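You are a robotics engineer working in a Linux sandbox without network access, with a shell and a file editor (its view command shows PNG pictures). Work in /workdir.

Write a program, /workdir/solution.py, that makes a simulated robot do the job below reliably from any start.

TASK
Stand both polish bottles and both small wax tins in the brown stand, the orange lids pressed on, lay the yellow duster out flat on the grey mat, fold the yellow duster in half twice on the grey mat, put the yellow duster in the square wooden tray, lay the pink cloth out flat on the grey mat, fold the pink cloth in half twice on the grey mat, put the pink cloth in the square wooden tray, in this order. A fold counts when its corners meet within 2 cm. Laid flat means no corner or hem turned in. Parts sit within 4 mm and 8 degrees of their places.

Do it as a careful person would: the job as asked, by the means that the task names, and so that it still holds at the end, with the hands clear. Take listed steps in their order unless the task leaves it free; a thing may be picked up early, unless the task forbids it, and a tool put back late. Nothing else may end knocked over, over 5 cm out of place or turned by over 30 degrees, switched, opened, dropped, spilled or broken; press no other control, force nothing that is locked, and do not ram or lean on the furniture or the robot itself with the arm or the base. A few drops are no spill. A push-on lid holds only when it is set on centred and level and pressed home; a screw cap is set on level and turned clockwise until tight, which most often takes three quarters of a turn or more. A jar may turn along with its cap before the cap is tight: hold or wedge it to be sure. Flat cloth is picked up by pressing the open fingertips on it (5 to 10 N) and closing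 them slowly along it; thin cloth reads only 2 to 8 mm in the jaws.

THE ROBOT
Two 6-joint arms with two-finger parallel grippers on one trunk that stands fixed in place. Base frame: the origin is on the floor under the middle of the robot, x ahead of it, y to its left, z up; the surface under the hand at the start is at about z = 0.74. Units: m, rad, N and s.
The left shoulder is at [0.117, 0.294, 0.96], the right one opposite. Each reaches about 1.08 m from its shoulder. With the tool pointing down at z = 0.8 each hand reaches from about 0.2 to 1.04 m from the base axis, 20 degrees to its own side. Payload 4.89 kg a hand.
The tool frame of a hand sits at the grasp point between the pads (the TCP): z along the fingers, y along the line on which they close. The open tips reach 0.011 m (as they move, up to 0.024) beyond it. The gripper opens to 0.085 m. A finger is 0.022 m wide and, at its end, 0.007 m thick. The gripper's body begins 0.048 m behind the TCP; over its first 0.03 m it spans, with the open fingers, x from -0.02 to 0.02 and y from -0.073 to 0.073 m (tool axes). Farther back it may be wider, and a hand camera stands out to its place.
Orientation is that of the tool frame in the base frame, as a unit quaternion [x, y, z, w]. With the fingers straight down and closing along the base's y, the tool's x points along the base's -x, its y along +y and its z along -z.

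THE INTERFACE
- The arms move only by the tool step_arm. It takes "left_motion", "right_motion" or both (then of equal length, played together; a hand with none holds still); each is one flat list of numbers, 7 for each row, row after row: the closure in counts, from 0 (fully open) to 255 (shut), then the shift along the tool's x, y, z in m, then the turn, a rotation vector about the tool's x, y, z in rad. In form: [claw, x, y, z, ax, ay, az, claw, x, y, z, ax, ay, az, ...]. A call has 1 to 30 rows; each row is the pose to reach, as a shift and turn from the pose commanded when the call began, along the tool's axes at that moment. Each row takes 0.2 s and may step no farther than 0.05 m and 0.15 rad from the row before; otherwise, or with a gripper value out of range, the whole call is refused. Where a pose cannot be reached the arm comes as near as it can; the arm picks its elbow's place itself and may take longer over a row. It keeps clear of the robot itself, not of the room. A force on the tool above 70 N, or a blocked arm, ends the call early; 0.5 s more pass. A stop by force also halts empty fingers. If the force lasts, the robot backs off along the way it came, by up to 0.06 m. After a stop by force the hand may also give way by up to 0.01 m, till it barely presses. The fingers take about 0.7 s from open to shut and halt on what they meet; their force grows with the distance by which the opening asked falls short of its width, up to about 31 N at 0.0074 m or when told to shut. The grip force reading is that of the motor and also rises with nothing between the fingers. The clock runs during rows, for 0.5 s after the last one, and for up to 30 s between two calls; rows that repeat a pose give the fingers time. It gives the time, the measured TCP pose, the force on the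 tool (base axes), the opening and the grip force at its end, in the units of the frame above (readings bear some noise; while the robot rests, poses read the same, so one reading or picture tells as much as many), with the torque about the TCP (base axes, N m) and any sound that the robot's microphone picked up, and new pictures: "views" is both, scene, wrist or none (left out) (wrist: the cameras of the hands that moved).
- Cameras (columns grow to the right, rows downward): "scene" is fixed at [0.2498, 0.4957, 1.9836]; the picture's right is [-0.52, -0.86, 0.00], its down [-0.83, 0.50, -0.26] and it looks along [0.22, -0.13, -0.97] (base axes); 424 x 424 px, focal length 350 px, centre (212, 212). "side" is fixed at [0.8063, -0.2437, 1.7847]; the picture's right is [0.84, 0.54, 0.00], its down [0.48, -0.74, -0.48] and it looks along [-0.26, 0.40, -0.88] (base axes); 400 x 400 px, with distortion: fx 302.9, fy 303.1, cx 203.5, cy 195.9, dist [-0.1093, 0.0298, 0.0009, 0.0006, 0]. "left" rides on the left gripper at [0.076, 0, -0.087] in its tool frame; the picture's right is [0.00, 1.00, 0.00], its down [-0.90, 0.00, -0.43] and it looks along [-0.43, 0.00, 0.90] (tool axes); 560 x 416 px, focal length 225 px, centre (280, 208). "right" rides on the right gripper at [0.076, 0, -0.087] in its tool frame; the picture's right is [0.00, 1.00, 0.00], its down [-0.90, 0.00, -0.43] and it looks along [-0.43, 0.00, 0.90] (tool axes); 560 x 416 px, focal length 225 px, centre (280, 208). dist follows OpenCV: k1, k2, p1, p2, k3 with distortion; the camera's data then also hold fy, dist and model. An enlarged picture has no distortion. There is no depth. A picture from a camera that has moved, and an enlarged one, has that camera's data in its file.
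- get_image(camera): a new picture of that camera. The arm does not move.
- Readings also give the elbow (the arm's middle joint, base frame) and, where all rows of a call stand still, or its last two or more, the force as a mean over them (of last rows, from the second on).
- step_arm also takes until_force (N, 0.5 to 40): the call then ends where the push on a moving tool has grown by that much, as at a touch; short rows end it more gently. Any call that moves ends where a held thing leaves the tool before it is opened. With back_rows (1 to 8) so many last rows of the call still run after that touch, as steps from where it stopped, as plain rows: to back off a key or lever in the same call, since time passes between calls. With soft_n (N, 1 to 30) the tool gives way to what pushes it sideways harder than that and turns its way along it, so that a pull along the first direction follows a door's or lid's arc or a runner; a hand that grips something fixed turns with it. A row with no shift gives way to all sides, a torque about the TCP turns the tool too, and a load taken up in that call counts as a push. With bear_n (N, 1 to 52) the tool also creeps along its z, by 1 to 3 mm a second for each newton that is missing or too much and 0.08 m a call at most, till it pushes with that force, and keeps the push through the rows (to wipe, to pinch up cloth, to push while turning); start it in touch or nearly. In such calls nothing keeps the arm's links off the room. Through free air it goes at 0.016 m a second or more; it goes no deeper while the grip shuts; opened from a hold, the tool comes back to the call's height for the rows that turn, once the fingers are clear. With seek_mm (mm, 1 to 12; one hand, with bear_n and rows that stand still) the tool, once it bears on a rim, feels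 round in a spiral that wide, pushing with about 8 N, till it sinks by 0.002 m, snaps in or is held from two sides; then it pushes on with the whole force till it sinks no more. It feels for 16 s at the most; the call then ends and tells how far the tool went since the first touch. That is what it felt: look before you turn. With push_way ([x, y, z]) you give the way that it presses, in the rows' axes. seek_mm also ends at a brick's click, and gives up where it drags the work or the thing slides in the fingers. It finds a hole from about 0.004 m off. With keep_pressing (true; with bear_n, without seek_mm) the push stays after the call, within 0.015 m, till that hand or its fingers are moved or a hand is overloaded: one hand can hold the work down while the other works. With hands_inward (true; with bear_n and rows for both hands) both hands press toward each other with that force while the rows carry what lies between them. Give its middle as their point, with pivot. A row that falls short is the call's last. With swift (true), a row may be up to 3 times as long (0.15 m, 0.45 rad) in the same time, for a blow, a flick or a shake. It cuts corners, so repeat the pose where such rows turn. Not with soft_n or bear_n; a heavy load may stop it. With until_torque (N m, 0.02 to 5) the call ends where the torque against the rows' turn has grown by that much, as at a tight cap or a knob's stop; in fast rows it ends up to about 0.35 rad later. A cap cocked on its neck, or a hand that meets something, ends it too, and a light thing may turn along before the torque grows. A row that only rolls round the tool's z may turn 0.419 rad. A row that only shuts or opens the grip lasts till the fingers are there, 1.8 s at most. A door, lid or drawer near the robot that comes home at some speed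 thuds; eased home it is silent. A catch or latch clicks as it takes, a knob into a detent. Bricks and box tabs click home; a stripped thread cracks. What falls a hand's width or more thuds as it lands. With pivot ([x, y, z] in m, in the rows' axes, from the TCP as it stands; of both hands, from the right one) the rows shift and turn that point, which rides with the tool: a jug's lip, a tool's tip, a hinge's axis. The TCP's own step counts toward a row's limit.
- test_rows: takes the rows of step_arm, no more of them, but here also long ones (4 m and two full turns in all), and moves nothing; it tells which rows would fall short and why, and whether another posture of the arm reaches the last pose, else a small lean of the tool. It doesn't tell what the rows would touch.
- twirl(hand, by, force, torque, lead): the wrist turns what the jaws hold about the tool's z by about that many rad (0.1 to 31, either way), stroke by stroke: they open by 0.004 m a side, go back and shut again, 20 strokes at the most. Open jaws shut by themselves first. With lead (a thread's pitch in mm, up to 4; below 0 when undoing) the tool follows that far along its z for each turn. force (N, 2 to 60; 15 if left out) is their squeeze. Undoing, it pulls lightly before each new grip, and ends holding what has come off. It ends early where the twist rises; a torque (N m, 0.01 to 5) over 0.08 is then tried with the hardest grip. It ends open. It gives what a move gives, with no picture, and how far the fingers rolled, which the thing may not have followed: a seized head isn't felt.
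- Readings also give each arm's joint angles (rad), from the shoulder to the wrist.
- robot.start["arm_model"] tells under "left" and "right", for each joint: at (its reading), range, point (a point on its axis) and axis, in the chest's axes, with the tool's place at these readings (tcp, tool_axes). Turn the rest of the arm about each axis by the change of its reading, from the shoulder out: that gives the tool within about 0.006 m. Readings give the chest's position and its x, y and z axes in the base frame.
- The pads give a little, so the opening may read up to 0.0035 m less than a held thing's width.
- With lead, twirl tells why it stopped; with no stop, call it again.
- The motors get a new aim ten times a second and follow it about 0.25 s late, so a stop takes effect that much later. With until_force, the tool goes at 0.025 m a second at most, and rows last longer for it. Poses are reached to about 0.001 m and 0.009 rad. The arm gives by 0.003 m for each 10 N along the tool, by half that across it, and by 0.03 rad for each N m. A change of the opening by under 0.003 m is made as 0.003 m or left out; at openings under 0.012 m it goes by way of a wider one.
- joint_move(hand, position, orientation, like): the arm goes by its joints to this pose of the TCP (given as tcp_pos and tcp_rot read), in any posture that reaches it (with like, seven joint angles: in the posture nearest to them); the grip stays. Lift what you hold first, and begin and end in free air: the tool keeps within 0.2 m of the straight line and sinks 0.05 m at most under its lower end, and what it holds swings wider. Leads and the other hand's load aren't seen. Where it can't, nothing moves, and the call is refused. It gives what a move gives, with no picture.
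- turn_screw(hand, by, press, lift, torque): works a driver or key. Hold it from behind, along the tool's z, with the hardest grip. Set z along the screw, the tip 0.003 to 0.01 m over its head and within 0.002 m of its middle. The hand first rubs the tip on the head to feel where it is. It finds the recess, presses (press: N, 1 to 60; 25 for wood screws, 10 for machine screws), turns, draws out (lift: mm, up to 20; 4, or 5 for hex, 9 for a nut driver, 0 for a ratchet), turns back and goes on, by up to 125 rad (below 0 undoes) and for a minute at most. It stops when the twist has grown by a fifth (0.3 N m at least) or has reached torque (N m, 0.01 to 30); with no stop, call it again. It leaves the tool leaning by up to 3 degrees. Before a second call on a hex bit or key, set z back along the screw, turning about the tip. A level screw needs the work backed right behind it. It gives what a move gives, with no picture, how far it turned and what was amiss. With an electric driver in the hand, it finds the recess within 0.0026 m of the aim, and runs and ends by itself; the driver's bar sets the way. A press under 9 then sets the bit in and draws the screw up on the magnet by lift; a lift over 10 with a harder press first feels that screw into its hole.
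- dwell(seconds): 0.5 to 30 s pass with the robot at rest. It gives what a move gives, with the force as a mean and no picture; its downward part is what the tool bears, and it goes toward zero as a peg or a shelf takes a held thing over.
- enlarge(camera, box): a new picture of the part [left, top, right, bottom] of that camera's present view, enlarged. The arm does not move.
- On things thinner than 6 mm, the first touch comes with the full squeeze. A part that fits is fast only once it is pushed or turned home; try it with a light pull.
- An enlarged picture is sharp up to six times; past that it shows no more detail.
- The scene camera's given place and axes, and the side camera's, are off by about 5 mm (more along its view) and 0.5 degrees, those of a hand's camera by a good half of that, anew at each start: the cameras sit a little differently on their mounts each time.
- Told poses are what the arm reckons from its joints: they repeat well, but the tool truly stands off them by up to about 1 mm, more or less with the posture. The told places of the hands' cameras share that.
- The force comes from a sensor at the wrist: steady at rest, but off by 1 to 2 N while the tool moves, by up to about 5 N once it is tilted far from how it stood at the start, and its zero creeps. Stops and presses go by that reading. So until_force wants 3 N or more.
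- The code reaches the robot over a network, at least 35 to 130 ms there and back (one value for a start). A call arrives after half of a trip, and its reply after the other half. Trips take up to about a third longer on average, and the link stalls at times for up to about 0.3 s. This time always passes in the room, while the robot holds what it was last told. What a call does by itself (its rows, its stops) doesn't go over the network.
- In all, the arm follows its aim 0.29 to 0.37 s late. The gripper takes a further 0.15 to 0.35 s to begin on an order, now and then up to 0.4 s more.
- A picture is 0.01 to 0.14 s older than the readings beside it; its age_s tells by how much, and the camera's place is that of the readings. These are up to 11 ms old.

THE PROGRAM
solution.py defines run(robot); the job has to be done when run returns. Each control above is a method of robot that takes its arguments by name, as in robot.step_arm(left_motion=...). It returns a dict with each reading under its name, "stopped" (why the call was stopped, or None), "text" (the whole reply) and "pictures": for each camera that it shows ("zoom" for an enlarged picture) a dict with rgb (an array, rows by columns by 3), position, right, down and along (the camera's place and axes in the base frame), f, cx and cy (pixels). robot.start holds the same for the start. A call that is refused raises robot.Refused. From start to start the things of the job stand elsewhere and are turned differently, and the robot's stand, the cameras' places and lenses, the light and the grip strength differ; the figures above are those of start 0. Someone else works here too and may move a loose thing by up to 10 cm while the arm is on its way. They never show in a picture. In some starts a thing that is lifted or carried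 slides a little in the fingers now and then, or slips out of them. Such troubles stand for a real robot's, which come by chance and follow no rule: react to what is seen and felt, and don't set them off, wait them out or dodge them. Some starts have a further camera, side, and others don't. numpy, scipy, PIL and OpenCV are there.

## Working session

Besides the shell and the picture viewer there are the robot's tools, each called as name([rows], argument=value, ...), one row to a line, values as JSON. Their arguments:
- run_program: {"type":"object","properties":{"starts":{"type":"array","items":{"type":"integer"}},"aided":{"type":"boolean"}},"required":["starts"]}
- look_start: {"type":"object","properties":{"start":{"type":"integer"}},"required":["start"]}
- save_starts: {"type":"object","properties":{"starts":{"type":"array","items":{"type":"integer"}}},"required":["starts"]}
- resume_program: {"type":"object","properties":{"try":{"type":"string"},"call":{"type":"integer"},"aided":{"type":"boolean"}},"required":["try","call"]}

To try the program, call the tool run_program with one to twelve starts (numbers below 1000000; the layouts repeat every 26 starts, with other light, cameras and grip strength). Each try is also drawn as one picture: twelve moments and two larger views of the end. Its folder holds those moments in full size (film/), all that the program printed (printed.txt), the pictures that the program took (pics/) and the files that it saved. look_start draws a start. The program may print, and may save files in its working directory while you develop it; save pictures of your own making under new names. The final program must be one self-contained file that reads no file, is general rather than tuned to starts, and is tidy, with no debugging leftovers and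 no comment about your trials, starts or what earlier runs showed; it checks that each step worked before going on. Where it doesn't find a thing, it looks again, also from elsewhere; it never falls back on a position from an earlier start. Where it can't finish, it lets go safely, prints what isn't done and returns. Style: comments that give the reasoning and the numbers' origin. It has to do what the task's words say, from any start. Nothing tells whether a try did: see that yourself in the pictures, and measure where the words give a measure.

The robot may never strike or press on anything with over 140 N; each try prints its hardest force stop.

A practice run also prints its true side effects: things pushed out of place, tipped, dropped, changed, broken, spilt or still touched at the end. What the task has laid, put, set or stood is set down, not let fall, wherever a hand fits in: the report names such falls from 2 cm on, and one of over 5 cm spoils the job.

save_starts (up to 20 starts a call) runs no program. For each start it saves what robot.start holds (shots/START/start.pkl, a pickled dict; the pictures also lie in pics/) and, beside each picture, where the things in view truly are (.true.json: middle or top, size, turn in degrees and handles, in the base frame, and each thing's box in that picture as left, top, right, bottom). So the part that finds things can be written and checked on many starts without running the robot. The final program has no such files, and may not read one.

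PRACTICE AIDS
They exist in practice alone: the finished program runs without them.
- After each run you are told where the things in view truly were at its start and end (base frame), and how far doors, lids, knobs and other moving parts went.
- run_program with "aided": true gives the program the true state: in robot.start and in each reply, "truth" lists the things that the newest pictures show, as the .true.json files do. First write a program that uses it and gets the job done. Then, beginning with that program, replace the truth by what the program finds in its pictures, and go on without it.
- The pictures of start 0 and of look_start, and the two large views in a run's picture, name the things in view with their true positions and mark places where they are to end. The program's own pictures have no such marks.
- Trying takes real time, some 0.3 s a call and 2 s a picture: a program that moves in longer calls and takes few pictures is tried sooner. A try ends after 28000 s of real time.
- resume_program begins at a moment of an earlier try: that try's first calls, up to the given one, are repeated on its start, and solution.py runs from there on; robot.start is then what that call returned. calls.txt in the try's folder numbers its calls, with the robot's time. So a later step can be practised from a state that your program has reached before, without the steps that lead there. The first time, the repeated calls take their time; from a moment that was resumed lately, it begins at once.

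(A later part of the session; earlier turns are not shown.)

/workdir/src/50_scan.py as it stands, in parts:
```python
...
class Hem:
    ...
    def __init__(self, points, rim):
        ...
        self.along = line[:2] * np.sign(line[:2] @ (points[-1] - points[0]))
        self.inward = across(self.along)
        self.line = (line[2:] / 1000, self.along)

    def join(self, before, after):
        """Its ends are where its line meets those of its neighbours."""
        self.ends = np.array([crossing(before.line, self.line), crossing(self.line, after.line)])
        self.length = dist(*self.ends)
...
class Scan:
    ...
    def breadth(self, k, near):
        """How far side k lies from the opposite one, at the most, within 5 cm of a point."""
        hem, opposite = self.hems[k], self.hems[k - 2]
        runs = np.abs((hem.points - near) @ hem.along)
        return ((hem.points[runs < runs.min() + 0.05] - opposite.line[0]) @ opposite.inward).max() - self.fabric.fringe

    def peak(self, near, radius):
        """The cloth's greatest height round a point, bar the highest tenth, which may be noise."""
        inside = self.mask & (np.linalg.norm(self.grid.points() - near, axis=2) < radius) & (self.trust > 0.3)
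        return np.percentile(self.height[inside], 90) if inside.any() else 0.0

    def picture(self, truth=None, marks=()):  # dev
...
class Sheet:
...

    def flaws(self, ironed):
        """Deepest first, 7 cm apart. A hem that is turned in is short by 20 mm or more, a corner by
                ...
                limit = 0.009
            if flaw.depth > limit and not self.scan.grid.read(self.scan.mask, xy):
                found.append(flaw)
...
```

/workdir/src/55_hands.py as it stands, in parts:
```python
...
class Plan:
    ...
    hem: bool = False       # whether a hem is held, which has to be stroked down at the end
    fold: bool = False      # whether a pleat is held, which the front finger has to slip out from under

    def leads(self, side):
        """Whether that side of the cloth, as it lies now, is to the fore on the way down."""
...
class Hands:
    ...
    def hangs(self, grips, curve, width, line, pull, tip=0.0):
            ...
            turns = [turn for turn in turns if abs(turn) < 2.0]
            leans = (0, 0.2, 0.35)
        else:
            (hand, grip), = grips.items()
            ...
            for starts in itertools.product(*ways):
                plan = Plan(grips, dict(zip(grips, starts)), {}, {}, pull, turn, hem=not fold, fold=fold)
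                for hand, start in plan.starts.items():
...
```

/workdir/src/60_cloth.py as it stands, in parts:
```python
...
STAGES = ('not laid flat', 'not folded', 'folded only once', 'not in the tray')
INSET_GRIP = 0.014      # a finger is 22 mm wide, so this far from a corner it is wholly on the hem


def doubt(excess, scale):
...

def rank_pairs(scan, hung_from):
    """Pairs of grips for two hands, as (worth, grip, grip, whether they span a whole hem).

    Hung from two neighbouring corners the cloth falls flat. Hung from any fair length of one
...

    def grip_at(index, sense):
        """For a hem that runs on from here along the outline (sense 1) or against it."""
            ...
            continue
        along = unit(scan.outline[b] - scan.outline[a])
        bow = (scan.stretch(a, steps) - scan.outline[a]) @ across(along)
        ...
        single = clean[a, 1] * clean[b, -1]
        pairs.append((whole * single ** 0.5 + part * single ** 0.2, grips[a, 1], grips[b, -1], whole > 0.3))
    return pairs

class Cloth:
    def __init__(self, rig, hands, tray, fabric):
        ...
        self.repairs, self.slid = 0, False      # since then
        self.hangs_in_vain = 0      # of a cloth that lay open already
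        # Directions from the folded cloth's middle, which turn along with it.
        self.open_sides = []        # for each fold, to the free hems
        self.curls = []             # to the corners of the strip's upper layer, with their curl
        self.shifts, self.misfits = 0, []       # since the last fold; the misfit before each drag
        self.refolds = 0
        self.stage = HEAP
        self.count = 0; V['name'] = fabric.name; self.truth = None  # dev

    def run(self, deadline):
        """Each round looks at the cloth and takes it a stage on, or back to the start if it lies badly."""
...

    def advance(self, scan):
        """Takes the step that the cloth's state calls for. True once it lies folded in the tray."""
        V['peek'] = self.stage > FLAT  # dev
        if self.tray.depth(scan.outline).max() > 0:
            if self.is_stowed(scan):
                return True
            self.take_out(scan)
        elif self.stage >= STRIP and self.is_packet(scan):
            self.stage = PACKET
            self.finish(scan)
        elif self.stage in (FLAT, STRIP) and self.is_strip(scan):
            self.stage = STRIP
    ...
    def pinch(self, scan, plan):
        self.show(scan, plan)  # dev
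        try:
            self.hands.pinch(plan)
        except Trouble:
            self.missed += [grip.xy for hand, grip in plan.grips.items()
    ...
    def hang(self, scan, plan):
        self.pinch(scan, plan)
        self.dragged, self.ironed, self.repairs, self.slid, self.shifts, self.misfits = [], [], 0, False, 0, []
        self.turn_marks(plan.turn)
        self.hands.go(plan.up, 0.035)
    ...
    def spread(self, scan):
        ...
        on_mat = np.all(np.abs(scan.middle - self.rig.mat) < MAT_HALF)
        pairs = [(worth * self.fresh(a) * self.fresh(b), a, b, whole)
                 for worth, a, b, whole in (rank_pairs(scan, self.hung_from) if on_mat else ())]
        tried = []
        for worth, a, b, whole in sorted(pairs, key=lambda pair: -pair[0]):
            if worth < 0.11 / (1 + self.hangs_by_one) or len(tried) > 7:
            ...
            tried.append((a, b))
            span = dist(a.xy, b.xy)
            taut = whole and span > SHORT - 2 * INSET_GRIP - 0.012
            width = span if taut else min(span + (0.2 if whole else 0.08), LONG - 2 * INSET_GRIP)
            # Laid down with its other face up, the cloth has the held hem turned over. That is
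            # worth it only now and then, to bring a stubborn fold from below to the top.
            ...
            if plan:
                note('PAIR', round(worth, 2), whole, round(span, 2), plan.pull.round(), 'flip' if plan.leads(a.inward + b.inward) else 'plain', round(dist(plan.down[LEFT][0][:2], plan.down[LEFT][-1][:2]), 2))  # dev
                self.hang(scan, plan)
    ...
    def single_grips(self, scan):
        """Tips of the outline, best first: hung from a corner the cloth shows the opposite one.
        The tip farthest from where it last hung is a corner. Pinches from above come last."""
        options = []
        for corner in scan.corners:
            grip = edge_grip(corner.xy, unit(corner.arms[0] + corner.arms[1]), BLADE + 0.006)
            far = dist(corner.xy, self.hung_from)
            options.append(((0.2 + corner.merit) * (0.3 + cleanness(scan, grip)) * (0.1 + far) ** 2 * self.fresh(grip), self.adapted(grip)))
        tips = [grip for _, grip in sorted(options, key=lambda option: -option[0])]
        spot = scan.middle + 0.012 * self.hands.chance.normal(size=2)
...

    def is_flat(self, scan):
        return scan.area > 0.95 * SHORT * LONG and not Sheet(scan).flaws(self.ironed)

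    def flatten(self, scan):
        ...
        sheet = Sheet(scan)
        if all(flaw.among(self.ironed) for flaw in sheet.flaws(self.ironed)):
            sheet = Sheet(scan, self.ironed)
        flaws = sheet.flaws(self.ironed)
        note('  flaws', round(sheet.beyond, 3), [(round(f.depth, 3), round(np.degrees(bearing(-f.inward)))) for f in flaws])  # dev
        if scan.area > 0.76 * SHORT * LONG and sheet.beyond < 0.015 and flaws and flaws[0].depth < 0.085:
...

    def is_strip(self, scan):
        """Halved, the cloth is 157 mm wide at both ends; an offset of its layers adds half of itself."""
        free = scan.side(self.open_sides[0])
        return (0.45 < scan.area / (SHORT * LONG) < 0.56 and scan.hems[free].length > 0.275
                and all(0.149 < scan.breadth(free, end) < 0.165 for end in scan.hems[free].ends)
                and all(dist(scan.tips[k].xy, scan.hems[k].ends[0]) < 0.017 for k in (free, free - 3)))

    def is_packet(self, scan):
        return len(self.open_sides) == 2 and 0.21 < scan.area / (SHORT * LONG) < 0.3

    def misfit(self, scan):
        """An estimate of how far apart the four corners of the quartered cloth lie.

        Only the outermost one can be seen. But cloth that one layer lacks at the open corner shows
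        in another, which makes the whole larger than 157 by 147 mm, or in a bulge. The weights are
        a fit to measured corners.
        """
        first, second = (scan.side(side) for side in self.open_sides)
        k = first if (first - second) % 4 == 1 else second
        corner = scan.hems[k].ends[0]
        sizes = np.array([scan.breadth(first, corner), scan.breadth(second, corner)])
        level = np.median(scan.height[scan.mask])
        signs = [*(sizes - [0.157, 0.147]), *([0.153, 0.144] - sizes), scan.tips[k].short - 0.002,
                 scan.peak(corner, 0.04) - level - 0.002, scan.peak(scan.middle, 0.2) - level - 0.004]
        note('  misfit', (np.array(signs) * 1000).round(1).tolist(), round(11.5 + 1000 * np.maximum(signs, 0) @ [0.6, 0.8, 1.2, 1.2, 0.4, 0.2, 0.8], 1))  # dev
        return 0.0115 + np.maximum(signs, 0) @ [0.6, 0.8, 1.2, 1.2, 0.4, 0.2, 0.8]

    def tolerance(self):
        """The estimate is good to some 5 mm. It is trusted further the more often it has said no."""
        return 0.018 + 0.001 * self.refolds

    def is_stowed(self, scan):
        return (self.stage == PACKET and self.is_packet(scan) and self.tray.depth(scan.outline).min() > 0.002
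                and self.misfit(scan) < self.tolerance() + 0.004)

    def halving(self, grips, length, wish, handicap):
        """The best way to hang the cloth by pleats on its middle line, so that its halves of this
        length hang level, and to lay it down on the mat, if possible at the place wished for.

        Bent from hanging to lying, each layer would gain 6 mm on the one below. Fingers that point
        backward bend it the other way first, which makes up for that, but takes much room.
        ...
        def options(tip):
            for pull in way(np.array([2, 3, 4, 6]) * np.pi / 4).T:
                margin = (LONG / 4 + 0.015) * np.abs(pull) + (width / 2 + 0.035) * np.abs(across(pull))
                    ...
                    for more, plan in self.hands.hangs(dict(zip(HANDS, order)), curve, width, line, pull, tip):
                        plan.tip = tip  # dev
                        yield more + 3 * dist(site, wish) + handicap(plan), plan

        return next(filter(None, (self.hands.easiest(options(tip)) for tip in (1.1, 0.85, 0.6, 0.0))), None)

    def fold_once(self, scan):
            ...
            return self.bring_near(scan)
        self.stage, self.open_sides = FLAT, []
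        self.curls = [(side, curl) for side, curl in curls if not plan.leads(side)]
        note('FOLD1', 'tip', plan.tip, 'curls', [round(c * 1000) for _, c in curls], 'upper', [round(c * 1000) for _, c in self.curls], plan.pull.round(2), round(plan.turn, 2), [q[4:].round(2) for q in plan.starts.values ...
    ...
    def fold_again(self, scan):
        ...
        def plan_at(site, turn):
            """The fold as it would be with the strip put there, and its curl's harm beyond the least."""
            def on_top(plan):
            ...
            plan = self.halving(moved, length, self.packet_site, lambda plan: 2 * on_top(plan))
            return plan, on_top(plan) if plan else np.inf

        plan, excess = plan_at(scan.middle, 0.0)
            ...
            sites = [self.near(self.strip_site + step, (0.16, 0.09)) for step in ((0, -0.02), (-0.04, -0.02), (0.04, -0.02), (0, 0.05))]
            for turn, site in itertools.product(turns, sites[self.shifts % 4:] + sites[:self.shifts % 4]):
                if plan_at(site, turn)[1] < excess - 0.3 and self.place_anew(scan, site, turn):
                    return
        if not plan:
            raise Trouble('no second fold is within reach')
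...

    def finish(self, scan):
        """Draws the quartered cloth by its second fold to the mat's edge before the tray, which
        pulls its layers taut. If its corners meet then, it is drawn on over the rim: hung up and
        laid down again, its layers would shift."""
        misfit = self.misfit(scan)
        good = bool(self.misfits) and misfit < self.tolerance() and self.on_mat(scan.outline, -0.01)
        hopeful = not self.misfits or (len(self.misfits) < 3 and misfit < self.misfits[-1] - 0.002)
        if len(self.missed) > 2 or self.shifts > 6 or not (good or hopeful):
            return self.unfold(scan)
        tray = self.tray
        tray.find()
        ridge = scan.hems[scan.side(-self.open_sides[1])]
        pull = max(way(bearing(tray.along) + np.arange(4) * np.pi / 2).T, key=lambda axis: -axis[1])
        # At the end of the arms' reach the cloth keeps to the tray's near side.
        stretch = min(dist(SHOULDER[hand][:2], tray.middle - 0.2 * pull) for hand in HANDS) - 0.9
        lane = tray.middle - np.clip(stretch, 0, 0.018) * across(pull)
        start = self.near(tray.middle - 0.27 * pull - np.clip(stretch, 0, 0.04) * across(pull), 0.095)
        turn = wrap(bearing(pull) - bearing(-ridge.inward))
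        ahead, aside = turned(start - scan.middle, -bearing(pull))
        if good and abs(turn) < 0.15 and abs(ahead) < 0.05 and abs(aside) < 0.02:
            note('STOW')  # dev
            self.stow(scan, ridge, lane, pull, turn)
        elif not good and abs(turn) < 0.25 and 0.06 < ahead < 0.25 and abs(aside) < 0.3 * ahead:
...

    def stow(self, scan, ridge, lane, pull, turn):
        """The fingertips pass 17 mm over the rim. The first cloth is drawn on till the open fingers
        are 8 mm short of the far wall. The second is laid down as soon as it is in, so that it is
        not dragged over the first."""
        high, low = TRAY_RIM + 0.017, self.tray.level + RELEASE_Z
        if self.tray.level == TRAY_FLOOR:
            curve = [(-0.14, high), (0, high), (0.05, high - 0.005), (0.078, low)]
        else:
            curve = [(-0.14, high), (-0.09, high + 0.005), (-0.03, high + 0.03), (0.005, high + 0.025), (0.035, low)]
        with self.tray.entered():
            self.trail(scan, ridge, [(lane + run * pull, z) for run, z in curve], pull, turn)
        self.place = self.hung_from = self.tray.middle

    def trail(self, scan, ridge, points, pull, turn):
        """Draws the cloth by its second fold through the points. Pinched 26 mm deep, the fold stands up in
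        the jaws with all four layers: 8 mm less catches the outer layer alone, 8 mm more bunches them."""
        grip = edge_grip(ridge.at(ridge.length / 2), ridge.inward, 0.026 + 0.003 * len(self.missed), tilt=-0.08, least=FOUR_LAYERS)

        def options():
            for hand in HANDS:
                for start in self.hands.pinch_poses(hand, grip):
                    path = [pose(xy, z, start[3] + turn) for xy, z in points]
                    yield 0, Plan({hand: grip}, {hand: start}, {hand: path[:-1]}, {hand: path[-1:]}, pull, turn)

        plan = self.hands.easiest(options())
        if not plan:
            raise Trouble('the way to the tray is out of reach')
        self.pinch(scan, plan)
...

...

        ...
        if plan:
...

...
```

```bash
cd /workdir; export PYTHONPATH=$PYTHONPATH:tmp; python3 - <<'E'
import pickle,glob
d=pickle.load(open(sorted(glob.glob('/workdir/shots/*/start.pkl'))[0],'rb'))
print(str(d['arm_model']['left'])[:900])
E
cp -r src old/src_0000; cat > tmp/e1.py <<'E'
from ed import sub, between
F='50_scan.py'
sub(F,'''    def peak(self, near, radius):
        """The cloth's greatest height round a point, bar the highest tenth, which may be noise."""
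        inside = self.mask & (np.linalg.norm(self.grid.points() - near, axis=2) < radius) & (self.trust > 0.3)
        return np.percentile(self.height[inside], 90) if inside.any() else 0.0
''','''    def top_corner(self, k):
        """Of a folded cloth, the uppermost layer's corner at the beginning of side k.

        A layer's edge shades those that stick out under it. So the innermost line at which the
        brightness drops by 4 % within 2 mm is the top one's; the weave averages out along it.
        """
        z = self.floor + cv2.GaussianBlur(np.float32(np.maximum(self.height, 0)), (0, 0), 2)
        rgb = np.log(5 + np.mean([self.grid.draw(view, cv2.GaussianBlur(np.float32(view.rgb), (0, 0), 0.6), z)
                                  for view in self.views], axis=0))
        shade = np.float32(1.15 * rgb[..., 0] - 0.15 * rgb[..., 1])     # a mix in which pale stripes vanish
        runs, depths, slopes = np.linspace(-0.02, 0.02, 41), np.arange(-0.008, 0.042, 0.0005), np.linspace(-0.35, 0.35, 29)
        end, lines = self.hems[k].ends[0], []
        for hem, along in ((self.hems[k], self.hems[k].along), (self.hems[k - 1], -self.hems[k - 1].along)):
            middle = end + 0.035 * along
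            points = middle + runs[:, None] * along + (depths[:, None, None] + slopes[:, None] * runs)[..., None] * hem.inward
            inner, outer = (cv2.remap(shade, np.float32(self.grid.cells(points + step * hem.inward)).reshape(-1, len(runs), 2),
                                      None, cv2.INTER_LINEAR) for step in (0.001, -0.001))
            drops = np.clip(inner - outer, -0.08, 0.08).mean(axis=1).reshape(len(depths), -1)
            best = drops.max(axis=1)
            edges = [i for i, drop in enumerate(best) if drop >= max(0.04, best[max(i - 6, 0):i + 7].max())]
            lines.append((middle + depths[edges[-1]] * hem.inward, unit(along + slopes[drops[edges[-1]].argmax()] * hem.inward))
                         if edges else hem.line_near(end))
        return crossing(*lines)
''')
sub(F,'''        self.inward = across(self.along)
        self.line = (line[2:] / 1000, self.along)
''','''        self.inward = across(self.along)
        self.line = (line[2:] / 1000, self.along)

    def depth(self, points):
        return (points - self.line[0]) @ self.inward
''')
sub(F,'''        hem, opposite = self.hems[k], self.hems[k - 2]
        runs = np.abs((hem.points - near) @ hem.along)
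        return ((hem.points[runs < runs.min() + 0.05] - opposite.line[0]) @ opposite.inward).max() - self.fabric.fringe
''','''        hem = self.hems[k]
        runs = np.abs((hem.points - near) @ hem.along)
        return self.hems[k - 2].depth(hem.points[runs < runs.min() + 0.05]).max() - self.fabric.fringe
''')
sub(F,'''    def flaws(self, ironed):''','''    def flaws(self, ironed, leeway):''')
sub(F,'''            if flaw.depth > limit and not''','''            if flaw.depth > limit + leeway and not''')

F='55_hands.py'
sub(F,'''            leans = (0, 0.2, 0.35)
''','''            leans = (0, 0.2, 0.28, 0.35) if fold else (0, 0.2, 0.35)
''')

F='60_cloth.py'
sub(F,'''INSET_GRIP = 0.014      # a finger is 22 mm wide, so this far from a corner it is wholly on the hem
''','''INSET_GRIP = 0.014      # a finger is 22 mm wide, so this far from a corner it is wholly on the hem
SPARING = 0.048         # the jaws leave a lasting bend, which this far from a corner does not curl it
''')
sub(F,'''def rank_pairs(scan, hung_from):
    """Pairs of grips for two hands, as (worth, grip, grip, whether they span a whole hem).
''','''def corner_grip(scan, corner, sense):
    """The best grip, with its worth, on the hem that runs on from a tip along the outline (sense 1)
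    or against it. It goes near the tip only if the hem is covered or bent farther on."""
    arm = corner.arms[sense < 0]
    options = [(0.2, edge_grip(corner.xy + INSET_GRIP / np.tan(min(corner.angle, np.pi / 2) / 2) * arm, sense * across(arm)))]
    for run, liking in ((SPARING, 1.0), (0.7 * SPARING, 0.6)):
        index = (corner.index + sense * round(run / STEP)) % len(scan.outline)
        straight = doubt(0.6 - scan.inward[index] @ across(sense * arm), 0.2)
        options.append((liking * straight, edge_grip(scan.outline[index], scan.inward[index])))
    return max(((liking * (0.01 + cleanness(scan, grip)), grip) for liking, grip in options), key=lambda option: option[0])


def rank_pairs(scan, hung_from):
    """Pairs of grips for two hands, as (worth, grips, whether they span a whole hem, how far apart
    the hands may get).
''')
between(F,'''    def grip_at(index, sense):''','''        along = unit(scan.outline[b]''','''    grips, clean = {}, {}
    for i, sense in itertools.product(spots, (1, -1)):
        grip = edge_grip(scan.outline[i], scan.inward[i])
        sparing = all(abs(wrap(i - k, count)) * STEP > 0.8 * SPARING for k, tip in tips.items() if tip.merit > 0.1)
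        clean[i, sense], grips[i, sense] = (corner_grip(scan, tips[i], sense) if i in tips
                                            else (cleanness(scan, grip) * (1 if sparing else 0.2), grip))
    pairs = []
    for a, b in itertools.permutations(spots, 2):
        steps, span, apart = (b - a) % count, dist(*scan.outline[[a, b]]), dist(grips[a, 1].xy, grips[b, -1].xy)
        if apart < 0.09 or not 0.1 < span < LONG + 0.025 or steps > count / 2:
            continue
''')
sub(F,'''        pairs.append((whole * single ** 0.5 + part * single ** 0.2, grips[a, 1], grips[b, -1], whole > 0.3))
''','''        taut = whole > 0.3 and span > SHORT - 0.014
        width = apart if taut else min(apart + (0.2 if whole > 0.3 else 0.08), LONG - max(span - apart, 2 * INSET_GRIP))
        pairs.append((whole * single ** 0.5 + part * single ** 0.2, (grips[a, 1], grips[b, -1]), whole > 0.3, max(width, apart)))
''')
sub(F,'''        pairs = [(worth * self.fresh(a) * self.fresh(b), a, b, whole)
                 for worth, a, b, whole in (rank_pairs(scan, self.hung_from) if on_mat else ())]
        tried = []
        for worth, a, b, whole in sorted(pairs, key=lambda pair: -pair[0]):''','''        pairs = [(worth * self.fresh(a) * self.fresh(b), a, b, whole, width)
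                 for worth, (a, b), whole, width in (rank_pairs(scan, self.hung_from) if on_mat else ())]
        tried = []
        for worth, a, b, whole, width in sorted(pairs, key=lambda pair: -pair[0]):''')
sub(F,'''            span = dist(a.xy, b.xy)
            taut = whole and span > SHORT - 2 * INSET_GRIP - 0.012
            width = span if taut else min(span + (0.2 if whole else 0.08), LONG - 2 * INSET_GRIP)
''','''            span = dist(a.xy, b.xy)  # dev
''')
sub(F,'''whole, round(span, 2), plan''','''whole, round(span, 2), round(width, 2), 'insets', [round(1000 * min(dist(g.xy - 0.011 * g.inward, c.xy) for c in scan.corners)) for g in (a, b) if scan.corners], plan''')
sub(F,'''        for corner in scan.corners:
            grip = edge_grip(corner.xy, unit(corner.arms[0] + corner.arms[1]), BLADE + 0.006)
            far = dist(corner.xy, self.hung_from)
            options.append(((0.2 + corner.merit) * (0.3 + cleanness(scan, grip)) * (0.1 + far) ** 2 * self.fresh(grip), self.adapted(grip)))
''','''        for corner, sense in itertools.product(scan.corners, (1, -1)):
            clean, grip = corner_grip(scan, corner, sense)
            far = dist(corner.xy, self.hung_from)
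            options.append(((0.2 + corner.merit) * (0.2 + clean) * (0.1 + far) ** 2 * self.fresh(grip), self.adapted(grip)))
''')
sub(F,'''        """Tips of the outline, best first: hung from a corner the cloth shows the opposite one.''','''        """Grips by the outline's tips, best first: hung from a corner the cloth shows the opposite one.''')
sub(F,'''        self.hangs_in_vain = 0      # of a cloth that lay open already
''','''        self.hangs_in_vain = 0      # of a cloth that lay open already
        self.open_rounds = 0        # spent on it in that state since the last fold
''')
sub(F,'''        self.shifts, self.misfits = 0, []       # since the last fold; the misfit before each drag
        self.refolds = 0
''','''        self.shifts, self.misfits = 0, []       # since it was last pinched
        self.haste = 0.0            # by how much more a fold may be off, as time runs out
''')
between(F,'''    def run(self, deadline):''','''    def advance(self''','''    def run(self, aim, deadline):
        """Each round looks at the cloth and takes it a stage on, or back to the start if it lies badly.

        Starting over takes some 15 rounds. So as the time aimed at draws near, by the pace so far,
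        a poorer fold is let pass rather than none being finished.
        """
        began, setbacks = time.time(), 0    # setbacks in a row
        self.locate()
        for rounds in itertools.count(1):
            now = time.time()
            if now > deadline or setbacks >= 20:
                raise Trouble('the %s is %s' % (self.fabric.name, STAGES[self.stage]))
            self.haste = np.interp(rounds * (aim - now) / (now - began + 1), (16, 26, 40, 75), (0.04, 0.01, 0.003, 0))
            self.haste = V.get('haste', self.haste)  # dev
            try:
                if self.advance(self.scan()):
                    return
                setbacks = 0
            except (Trouble, ValueError, IndexError, cv2.error) as trouble:     # an odd shape may defeat a measurement
                note('TROUBLE', trouble, '' if isinstance(trouble, Trouble) else __import__('traceback').format_exc())  # dev
                setbacks += 1
                if setbacks % 5 == 0:
                    self.stage = HEAP
                self.hands.let_go(self.site)

''')
sub(F,'''        elif self.stage in (FLAT, STRIP) and self.is_strip(scan):''','''        elif self.stage in (FLAT, STRIP) and self.open_sides and self.is_strip(scan):''')
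sub(F,'''        V['peek'] = self.stage > FLAT  # dev
''','')
sub(F,'''            if self.is_stowed(scan):
                return True
''','''            if self.is_stowed(scan):
                if self.misfits[-1] > 0.024:
                    print('The corners of the %s may be over 2 cm apart.' % self.fabric.name)
                return True
''')
sub(F,'''        self.show(scan, plan)  # dev
        try:
            self.hands.pinch(plan)''','''        self.show(scan, plan)  # dev
        self.shifts, self.misfits = 0, []
        try:
            self.hands.pinch(plan)''')
sub(F,'''        self.dragged, self.ironed, self.repairs, self.slid, self.shifts, self.misfits = [], [], 0, False, 0, []
''','''        self.dragged, self.ironed, self.repairs, self.slid = [], [], 0, False
''')
sub(F,'''    def is_flat(self, scan):
        return scan.area > 0.95 * SHORT * LONG and not Sheet(scan).flaws(self.ironed)
''','''    def flaws(self, sheet):
        """A corner that stays short whatever is done to it is only bent or drawn askew, so the
        limits widen by a millimetre with each round from the fourth on."""
        return sheet.flaws(self.ironed, np.clip(0.001 * (self.open_rounds - 3), 0, 0.012) + min(self.haste / 4, 0.004))

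    def is_flat(self, scan):
        return scan.area > (0.95 - 0.001 * min(self.open_rounds, 20)) * SHORT * LONG and not self.flaws(Sheet(scan))
''')
sub(F,'''        if all(flaw.among(self.ironed) for flaw in sheet.flaws(self.ironed)):
            sheet = Sheet(scan, self.ironed)
        flaws = sheet.flaws(self.ironed)
''','''        if all(flaw.among(self.ironed) for flaw in self.flaws(sheet)):
            sheet = Sheet(scan, self.ironed)
        flaws = self.flaws(sheet)
        self.open_rounds += scan.area > 0.9 * SHORT * LONG
''')
between(F,'''    def is_strip(self, scan):''','''    def halving(self''','''    def is_strip(self, scan):
        """Halved, the cloth is 157 mm wide at both ends, and 293 mm long. An offset of its layers
        adds half of itself to the width, and all of itself to the length."""
        free, leeway = scan.side(self.open_sides[0]), self.haste / 2
        note('  strip', round(scan.hems[free].length, 3), [round(scan.breadth(free, end), 3) for end in scan.hems[free].ends], [round(dist(scan.tips[k].xy, scan.hems[k].ends[0]), 3) for k in (free, free - 3)])  # dev
        return (0.45 < scan.area / (SHORT * LONG) < 0.56
                and 0.275 < scan.hems[free].length < 0.302 + self.fabric.fringe + leeway
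                and all(abs(scan.breadth(free, end) - 0.157) < 0.008 + leeway for end in scan.hems[free].ends)
                and all(dist(scan.tips[k].xy, scan.hems[k].ends[0]) < 0.017 + leeway for k in (free, free - 3)))

    def is_packet(self, scan):
        return len(self.open_sides) == 2 and 0.21 < scan.area / (SHORT * LONG) < 0.3

    def misfit(self, scan):
        """An estimate, good to some 5 mm, of how far apart the quartered cloth's corners lie.

        The top layer's corner and the outermost edges can be seen. What one layer has too much of,
        its other half lacks: from the folds the two add up to 312 mm across the first fold, and
        across the second to 288 mm for the inner layer and 281 mm for the outer one, which goes
        round it. A tip that stands above the rest is propped up by a curled corner under it.
        """
        first, second = (scan.side(side) for side in self.open_sides)
        k = first if (first - second) % 4 == 1 else second
        top = scan.top_corner(k)
        width, length = (scan.breadth(side, scan.hems[k].ends[0]) for side in (first, second))
        top_width, top_length = (scan.hems[side - 2].depth(top) - scan.fabric.fringe / 2 for side in (first, second))
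        spread = np.hypot(length - min(top_length, 0.281 - top_length, 0.288 - length), 0.6 * (width - min(top_width, 0.312 - width)))
        raised_by = max(scan.tips[k].height - np.median(scan.height[scan.mask]), 0)
        note('  misfit', [round(x * 1000) for x in (length, top_length, width, top_width, raised_by)], round(1000 * (spread + raised_by) + 2), 'haste', round(self.haste * 1000))  # dev
        return spread + raised_by + 0.002

    def corners_meet(self, scan, leeway=0.0):
        """By the mean of all looks since the folded cloth was last pinched."""
        self.misfits.append(self.misfit(scan))
        return np.mean(self.misfits) < 0.0185 + self.haste + leeway

    def is_stowed(self, scan):
        """Taking the second cloth out again might disturb the first, so it is given more leeway."""
        return (self.stage == PACKET and self.is_packet(scan) and self.tray.depth(scan.outline).min() > 0.002
                and self.corners_meet(scan, 0.002 if self.tray.level == TRAY_FLOOR else 0.005))

''')
sub(F,'''            for pull in way(np.array([2, 3, 4, 6]) * np.pi / 4).T:''','''            for pull in way(np.array([0, 2, 3, 4, 6]) * np.pi / 4).T:''')
sub(F,'''                        plan.tip = tip  # dev
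                        yield more + 3 * dist(site, wish) + handicap(plan), plan

        return next(filter(None, (self.hands.easiest(options(tip)) for tip in (1.1, 0.85, 0.6, 0.0))), None)''','''                        yield more + 3 * dist(site, wish) + handicap(plan), plan

        return next(filter(None, (self.hands.easiest(options(tip)) for tip in (BACKWARD, 0.95, 0.7, 0.0))), None)''')
sub(F,'''SPARING = 0.048 ''','''BACKWARD = 1.1          # the fingers' lean on the way down at which a fold's layers come to lie even
SPARING = 0.048 ''')
sub(F,'''        self.stage, self.open_sides = FLAT, []
''','''        self.stage, self.open_sides, self.open_rounds = FLAT, [], 0
''')
sub(F,'''            """The fold as it would be with the strip put there, and its curl's harm beyond the least."""''','''            """The fold as it would be with the strip put there, and by how much it could be bettered."""''')
sub(F,'''            return plan, on_top(plan) if plan else np.inf
''','''            return plan, min(on_top(plan), 1.5) + 8 * (BACKWARD - plan.tip) if plan else np.inf
''')
sub(F,'''            for turn, site in itertools.product(turns, sites[self.shifts % 4:] + sites[:self.shifts % 4]):
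                if plan_at(site, turn)[1] < excess - 0.3 and self.place_anew(scan, site, turn):
                    return
''','''            others = []
            for turn, site in itertools.product(turns, sites[self.shifts % 4:] + sites[:self.shifts % 4]):
                others.append((plan_at(site, turn)[1], site, turn))
                if others[-1][0] < 0.2 and self.place_anew(scan, site, turn):
                    return
            if any(self.place_anew(scan, site, turn) for other, site, turn in sorted(others, key=lambda option: option[0])
                   if other < excess - 0.3):
                return
''')
between(F,'''    def finish(self, scan):''','''    def stow(self''','''    def finish(self, scan):
        """If its corners meet, the quartered cloth is slid before the tray and drawn in over the rim,
        which pulls its layers taut. Hung up and laid down again, they would shift."""
        if len(self.missed) > 2 or self.shifts > 6 or not self.corners_meet(scan, 0.002 * bool(self.misfits or self.missed)):
            return self.unfold(scan)
        tray = self.tray
        tray.find()
        ridge = scan.hems[scan.side(-self.open_sides[1])]
        pull = max(way(bearing(tray.along) + np.arange(4) * np.pi / 2).T, key=lambda axis: -axis[1])
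        # At the end of the arms' reach the cloth keeps to the tray's near side.
        stretch = min(dist(SHOULDER[hand][:2], tray.middle - 0.2 * pull) for hand in HANDS) - 0.9
        lane = tray.middle - np.clip(stretch, 0, 0.018) * across(pull)
        start = self.near(tray.middle - 0.27 * pull - np.clip(stretch, 0, 0.04) * across(pull), 0.095)
        turn = wrap(bearing(pull) - bearing(-ridge.inward))
        ahead, aside = turned(start - scan.middle, -bearing(pull))
        if abs(turn) < 0.15 and abs(ahead) < 0.05 and abs(aside) < 0.02 and self.on_mat(scan.outline, -0.01):
            note('STOW')  # dev
            self.stow(scan, ridge, lane, pull, turn)
        elif not self.place_anew(scan, start, turn):
            raise Trouble('the folded %s is out of reach' % self.fabric.name)

''')
between(F,'''    def stow(self''','''    # ----- starting over''','''    def stow(self, scan, ridge, lane, pull, turn):
        """Draws the cloth by its second fold. Pinched 26 mm deep, that stands up in the jaws with all
        four layers: 8 mm less catches the outer layer alone, 8 mm more bunches them.

        The fingertips pass 17 mm over the rim. The first cloth is drawn on till the open fingers
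        are 8 mm short of the far wall. The second is laid down as soon as it is in, so that it is
        not dragged over the first.
        """
        grip = edge_grip(ridge.at(ridge.length / 2), ridge.inward, 0.026 + 0.003 * len(self.missed), tilt=-0.08, least=FOUR_LAYERS)
        high, low = TRAY_RIM + 0.017, self.tray.level + RELEASE_Z
        if self.tray.level == TRAY_FLOOR:
            curve = [(-0.14, high), (0, high), (0.05, high - 0.005), (0.078, low)]
        else:
            curve = [(-0.14, high), (-0.09, high + 0.005), (-0.03, high + 0.03), (0.005, high + 0.025), (0.035, low)]

        def options():
            for hand in HANDS:
                for start in self.hands.pinch_poses(hand, grip):
                    path = [pose(lane + run * pull, z, start[3] + turn) for run, z in curve]
                    yield 0, Plan({hand: grip}, {hand: start}, {hand: path[:-1]}, {hand: path[-1:]}, pull, turn)

        with self.tray.entered():
            plan = self.hands.easiest(options())
            if not plan:
                raise Trouble('the way to the tray is out of reach')
            self.pinch(scan, plan)
            self.turn_marks(turn)
            self.hands.go(plan.up, 0.012)
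            self.place = self.hung_from = self.tray.middle
            self.hands.go(plan.down, 0.005, until_force=6)
            self.hands.release(plan)

''')
between(F,'''    def unfold(self, scan):''','''    def take_out(self''','''    def unfold(self, scan):
        """Takes a strip by the hem of its upper layer. Anything else is pinched from above, which
        catches the uppermost layer alone if it is done well away from the edges."""
        self.stage = HEAP
        free = scan.hems[scan.side(self.open_sides[0])]
        note('UNFOLD', round(free.length, 3))  # dev
        grips = [self.adapted(edge_grip(free.at(run), free.inward, BLADE + 0.005), True) for run in (SPARING, free.length - SPARING)]
        plan = free.length > 0.25 and len(self.missed) < 4 and self.hands.easiest(
            (handicap + 1.5 * plan.leads(free.inward), plan)
            for handicap, plan in self.hangs_by_two(grips, LONG - BLADE, dist(grips[0].xy, grips[1].xy)))
        if plan:
            return self.hang(scan, plan)
        corner = scan.outline[np.argmax(scan.outline @ (sum(self.open_sides) + 0.1 * self.hands.chance.normal(size=2)))]
        self.spread_by_one(scan, self.top_grips(corner + 0.08 * unit(scan.middle - corner), scan.middle) + self.single_grips(scan))

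    def top_grips(self, spot, middle):
        """Light pinches from above; firmer after each miss."""
        return [Grip(spot, turned(unit(middle - spot), angle), 0.05, min(5 + len(self.missed), 9))
                for angle in np.array([0, 1, -1, 2]) * np.pi / 4]

''')
sub(F,'''        self.refolds += self.stage == PACKET
        self.stage = HEAP
        note('TAKEOUT')''','''        self.stage = HEAP
        note('TAKEOUT')''')
sub(F,'''aim = scan.middle + 0.05 * sum(self.open_sides)''','''aim = scan.middle + 0.02 * sum(self.open_sides)''')
F='55_hands.py'
sub(F,'''    fold: bool = False      # whether a pleat is held, which the front finger has to slip out from under
''','''    fold: bool = False      # whether a pleat is held, which the front finger has to slip out from under
    tip: float = 0.0        # by how much the fingers point backward on the way down
''')
sub(F,'''hem=not fold, fold=fold)''','''hem=not fold, fold=fold, tip=tip)''')
F='90_run.py'
sub(F,'''    for fabric in (YELLOW, PINK):''','''    for fabric, share in ((YELLOW, 0.55), (PINK, 1.0)):     # of the time that is left''')
sub(F,'''.run(deadline)''','''.run(time.time() + share * (deadline - time.time()), deadline)''')
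E
python3 tmp/e1.py && ./dev.sh "limit=60" && python3 -m pyflakes solution.py 2>&1 | head; cat tmp/t41.py
```

```text
{'at': [-0.42795, -0.40806, 0.0, 2.09405, 1.68494, 1.57115, -0.42795], 'range': [[-2.96706, 2.96706], [-1.65806, 1.95477], [0.0, 0.0], [0.03491, 2.86234], [-1.15192, 4.76475], [-2.96706, 2.96706], [-3.05433, 3.05433]], 'point': [[0.06, 0.42, 0.0], [0.1173, 0.2944, 0.0], [0.1173, 0.2944, 0.0], [-0.0906, 0.3436, 0.3901], [0.2637, 0.5052, 0.3451], [0.3164, 0.3897, 0.3451], [0.4073, 0.4312, 0.245]], 'axis': [[0.0, 0.0, -1.0], [-0.4149, 0.9098, 0.0], [0.0, 0.0, 0.0], [-0.4149, 0.9098, 0.0], [0.4149, -0.9098, 0.0], [0.9098, 0.4149, -0.001], [0.001, 0.0001, 1.0]], 'slides': [False, False, False, False, False, False, False], 'tcp': [0.4072, 0.4312, 0.1029], 'tool_axes': [[-1.0, 0.0, 0.001], [0.0, 1.0, -0.0001], [-0.001, -0.0001, -1.0]]}
python3.13: No module named pyflakes
from fake import *
import traceback,random
out=[]
sol.note=lambda *a: out.append(' '.join(map(str,a))) if not str(a[0]).startswith((' ',)) or 'misfit' in a[0] else None
Hands.peek=lambda *a: None
cv2.imwrite=lambda *a: None
V['tag']='x'
fs=sorted(glob.glob('runs/072_*/scan_*.pkl')); random.seed(int(sys.argv[1])); random.shuffle(fs)
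T0=time.time(); seen={}
for f in fs:
    if time.time()-T0>100: break
    d=pickle.load(open(f,'rb'))
    key=d['stage']
    if seen.get(key,0)>=5: continue
    seen[key]=seen.get(key,0)+1
    sc,d=load(f[5:-4]); mat=d['mat']
    rig=rig_for(mat); tray=Tray(rig); tray.middle,tray.along=mat+[0.18,-0.415],way(1.55)
    tray.find=lambda: rig.travel({LEFT: rig.park(LEFT), RIGHT: rig.vantage(RIGHT, tray.middle, 0.42, heading(RIGHT, tray.middle))}, JAW, hold=2)
    rig.truth=[]
    h=Hands(rig); c=Cloth(rig,h,tray,sc.fabric); out.clear(); c.place=sc.middle; c.stage=d['stage']
    a=sc.area/(SHORT*LONG)
    if d['stage']>=FLAT and d['open_side'] is not None:
        o=np.array(d['open_side']); c.open_sides=[o] if a>0.35 else [across(o),o]
        c.curls=[(o+across(o),0.003),(o-across(o),0.003)]
    try: r=c.advance(sc)
    except Trouble as e: out.append('TROUBLE %s'%e)
    except Exception: traceback.print_exc()
    print(f[5:-4],d['stage'],'%.2f'%a,' | '.join(x[:90] for x in out),flush=True)
```

```bash
cd /workdir; export PYTHONPATH=$PYTHONPATH:tmp; sed -i "s/^V\['tag'\]='x'/V['tag']='x'; Cloth.misfit=lambda s,sc: 0.01/" tmp/t40.py; sed -i 's/for rep in range(2)/for rep in range(1)/' tmp/t40.py; sed -i 's/time.time()-T0>100/time.time()-T0>40/; s/072_/077_/; s/>=5: continue/>=(9 if key==0 else 2): continue/' tmp/t41.py; (timeout 100 python3 tmp/t40.py 2 10 11 0 19 4 > tmp/o1 2>&1 & timeout 100 python3 tmp/t41.py 1 > tmp/o2 2>&1; wait); cat tmp/o1 tmp/o2
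```

```text
== 2 [0.555 0.505]
   FOLD1tip1.1curls[14,3,3,3]upper[14,3][1.0.]1.52 | True | SHIFT['left'][0.043-0.1]-1.57 | True | FOLD2tip1.1excess0.0[1.0.]-0.0 | True | SHIFT['left'][0.077-0.015]-1.65 | True | STOW | False | DONE 58.9s
== 10 [0.555 0.455]
   FOLD1tip1.1curls[14,14,3,3]upper[3,3][-1.0.]1.52 | True | FOLD2tip1.1excess0.0[-0.-1.]0.0 | True | SHIFT['left'][0.2550.013]-0.1 | True | STOW | False | DONE 7.3s
== 11 [0.555 0.405]
   FOLD1tip1.1curls[3,3,14,3]upper[14,3][-1.0.]1.52 | True | FOLD2tip1.1excess0.0[-0.-1.]0.0 | True | SHIFT['left'][0.2550.013]-0.1 | True | STOW | False | DONE 7.8s
== 0 [0.605 0.405]
   FOLD1tip1.1curls[14,3,3,3]upper[14,3][-0.-1.]-0.05 | True | FOLD2tip1.1excess0.0[1.0.]-0.0 | True | SHIFT['left'][0.177-0.015]-1.65 | True | STOW | False | DONE 8.4s
== 19 [0.505 0.355]
   FOLD1tip1.1curls[3,3,3,14]upper[3,14][-1.0.]1.52 | True | FOLD2tip1.1excess0.0[0.1.]0.0 | True | SHIFT['left'][0.105-0.155]3.04 | True | STOW | False | DONE 9.4s
077_start211/scan_y07 0 0.99 FOLD1 tip 1.1 curls [6, 3, 3, 12] upper [6, 3] [-0. -1.] -1.55 [array([0., 0.]), array([0.
077_start212/scan_y28 0 0.58 NUDGE [-0.128 -0.019]
077_start210/scan_p12 1 0.51 SHIFT ['left'] [ 0.021 -0.08 ] -1.57
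077_start212/scan_y14 3 0.23   misfit [140, 129, 154, 150, 0] 13 haste 0 | SHIFT ['right'] [ 0.032 -0.121] -0.03
077_start216/scan_y24 0 0.32 NUDGE [ 0.005 -0.163]
077_start210/scan_p08 0 1.00 DRAG [0.065 0.027] 0.023
077_start216/scan_y21 2 0.25   misfit [147, 143, 159, 153, 1] 12 haste 0 | SHIFT ['left'] [ 0.348 -0.088] 1.56
077_start227/scan_y13 3 0.25   misfit [152, 139, 158, 156, 0] 18 haste 0 | STOW
077_start214/scan_y35 0 0.98 DRAG [ 0.083 -0.034] 0.023
077_start231/scan_y08 1 0.50 FOLD2 tip 1.1 excess 0.0 [-1.  0.] -0.02 [array([ 0.  , -0.28]), array([-0.  ,  0.28])]
077_start211/scan_y09 2 0.50 FOLD2 tip 1.1 excess 0.0 [1. 0.] 0.04 [array([-0.01, -0.35]), array([0.  , 0.24])]
077_start211/scan_y25 0 0.97 IRON 0.015 121 ['right'] | IRON 0.015 -35 ['right'] | IRON 0.012 26 ['left']
```

```bash
cd /workdir; export PYTHONPATH=$PYTHONPATH:tmp; cat > tmp/t54.py <<'E'
from fake import *
sol.note=lambda *a: None
D=sorted(pickle.load(open('tmp/fold0.pkl','rb'))+pickle.load(open('tmp/fold1.pkl','rb')),key=lambda o:o['f'])
R=[]
for o in D:
    if o['order'] is None or o['act']=='FOLD1': continue
    sc=o['scan']; c=o['c'][o['order']]; m=c[:,:2].mean(0); u=o['u']; v=across(u)*np.sign((m-sc.middle)@across(u))
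    cl=Cloth.__new__(Cloth); cl.open_sides=[v,u]; cl.haste=0
    R.append((round(cl.misfit(sc)*1000),round(np.linalg.norm(c[:,None,:2]-c[:,:2],axis=2).max()*1000),o['f'][9:12]+o['act'][:2]))
print(' '.join('%d:%d(%s)'%r for r in sorted(R)[:45]))
E
cat > tmp/t55.py <<'E'
from fake import *
import traceback,random
out=[]
sol.note=lambda *a: out.append(' '.join(map(str,a))) if not str(a[0]).startswith((' ',)) else None
Hands.peek=lambda *a: None
V['tag']='x'; tiles=[]
def hang(self,scan,plan): tiles.append(scan.picture(None,[(g.xy,g.inward*max(g.gap,0.01)/2) for g in plan.grips.values()])[:520])
Cloth.hang=hang
fs=sorted(glob.glob('runs/077_*/scan_y0[1-5].pkl')); random.seed(int(sys.argv[1])); random.shuffle(fs)
T0=time.time()
for f in fs:
    if time.time()-T0>50 or len(tiles)>=12: break
    sc,d=load(f[5:-4]); mat=d['mat']
    if sc.area>0.8*SHORT*LONG: continue
    rig=rig_for(mat); tray=Tray(rig); tray.middle,tray.along=mat+[0.18,-0.415],way(1.55); rig.truth=[]
    h=Hands(rig); c=Cloth(rig,h,tray,sc.fabric); out.clear(); c.place=sc.middle; c.hung_from=d['hung']
    try: r=c.spread(sc)
    except Trouble as e: out.append('TROUBLE %s'%e)
    except Exception: traceback.print_exc()
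    L=open(f[:18]+'log.txt').read(); i=L.index('scan y %d '%int(f[-6:-4]))
    print(f[5:-4],'%.2f'%(sc.area/SHORT/LONG),' | '.join(x[:70] for x in out),'   WAS',re.search(r'\n([A-Z]{3}.*)',L[i:])[1][:30],flush=True)
tiles+=[tiles[0]*0]*(12-len(tiles))
cv2.imwrite('tmp/m.png',cv2.resize(np.vstack([np.hstack(tiles[i:i+4]) for i in range(0,12,4)]),None,fx=0.72,fy=0.72,interpolation=cv2.INTER_AREA))
E
(python3 tmp/t54.py > tmp/o1 2>&1 & python3 tmp/t55.py 1 > tmp/o2 2>&1; wait); cat tmp/o1 tmp/o2
```

```text
8:17(208SH) 8:18(163SH) 9:17(208FO) 10:9(179ST) 10:17(163ST) 11:17(179SH) 13:9(176ST) 13:11(175FO) 13:22(214FO) 14:11(175SH) 14:23(159FO) 14:23(214SH) 15:13(208AL) 15:22(159SH) 16:29(227FO) 16:30(227SH) 16:43(213SH) 17:8(159ST) 17:12(215SH) 18:13(215FO) 18:19(214AL) 18:28(212AL) 18:34(227AL) 18:37(231FO) 18:43(213AL) 19:25(163ST) 19:28(212SH) 20:18(179FO) 21:15(215AL) 21:18(163FO) 21:20(211SH) 21:28(210SH) 21:28(212FO) 22:42(213SH) 23:22(211FO) 23:27(167FO) 25:20(211AL) 25:23(210AL) 25:25(160ST) 25:26(167SH) 25:27(210ST) 25:28(210FO) 25:42(213SH) 26:21(215AL) 26:23(183ST)
077_start213/scan_y02 0.45 PAIR 1.19 True 0.19 0.19 insets [48, 49] [1. 0.] plain 0.34    WAS PAIR 1.06 True 0.26 [1. 0.] pl
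077_start208/scan_y03 0.32 PAIR 0.17 False 0.13 0.21 insets [32, 50] [-1.  0.] plain 0.39    WAS PAIR 0.15 False 0.13 [1. 0.] f
077_start209/scan_y01 0.19 ONE ['left'] [0. 1.] 0.036000000000000004 1.6 False    WAS ONE ['left'] [0. 1.] 0.042 -3.
077_start211/scan_y04 0.50 PAIR 1.01 True 0.19 0.19 insets [48, 50] [1. 0.] plain 0.39    WAS PAIR 0.94 True 0.26 [1. 0.] pl
077_start216/scan_y04 0.44 NUDGE [ 0.014 -0.08 ]    WAS NUDGE [ 0.014 -0.08 ]
077_start220/scan_y03 0.33 ONE ['left'] [0. 1.] 0.036000000000000004 -0.1 True    WAS PAIR 0.09 False 0.12 [-1.  0.]
077_start212/scan_y03 0.44 PAIR 0.2 False 0.17 0.25 insets [16, 57] [1. 0.] plain 0.39    WAS PAIR 0.21 False 0.17 [1. 0.] p
077_start213/scan_y01 0.18 ONE ['left'] [0. 1.] 0.05 -1.6 False    WAS ONE ['left'] [0. 1.] 0.05 -1.6
077_start211/scan_y05 0.51 PAIR 0.31 False 0.17 0.25 insets [69, 42] [1. 0.] plain 0.44    WAS PAIR 0.26 False 0.2 [1. 0.] pl
077_start210/scan_y01 0.21 ONE ['left'] [0. 1.] 0.05 -1.6 False    WAS ONE ['left'] [0. 1.] 0.05 -2.4
077_start208/scan_y04 0.56 PAIR 0.33 False 0.13 0.21 insets [32, 49] [-1.  0.] plain 0.39    WAS PAIR 0.29 False 0.19 [1. 0.] p
077_start210/scan_y02 0.28 ONE ['left'] [0. 1.] 0.036000000000000004 0.7 False    WAS PAIR 0.06 False 0.31 [1. 0.] p
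077_start213/scan_y05 0.50 PAIR 0.59 True 0.2 0.2 insets [49, 48] [1. 0.] plain 0.34    WAS FOLD2 tip 0.85 excess 0.0 [-1.
```

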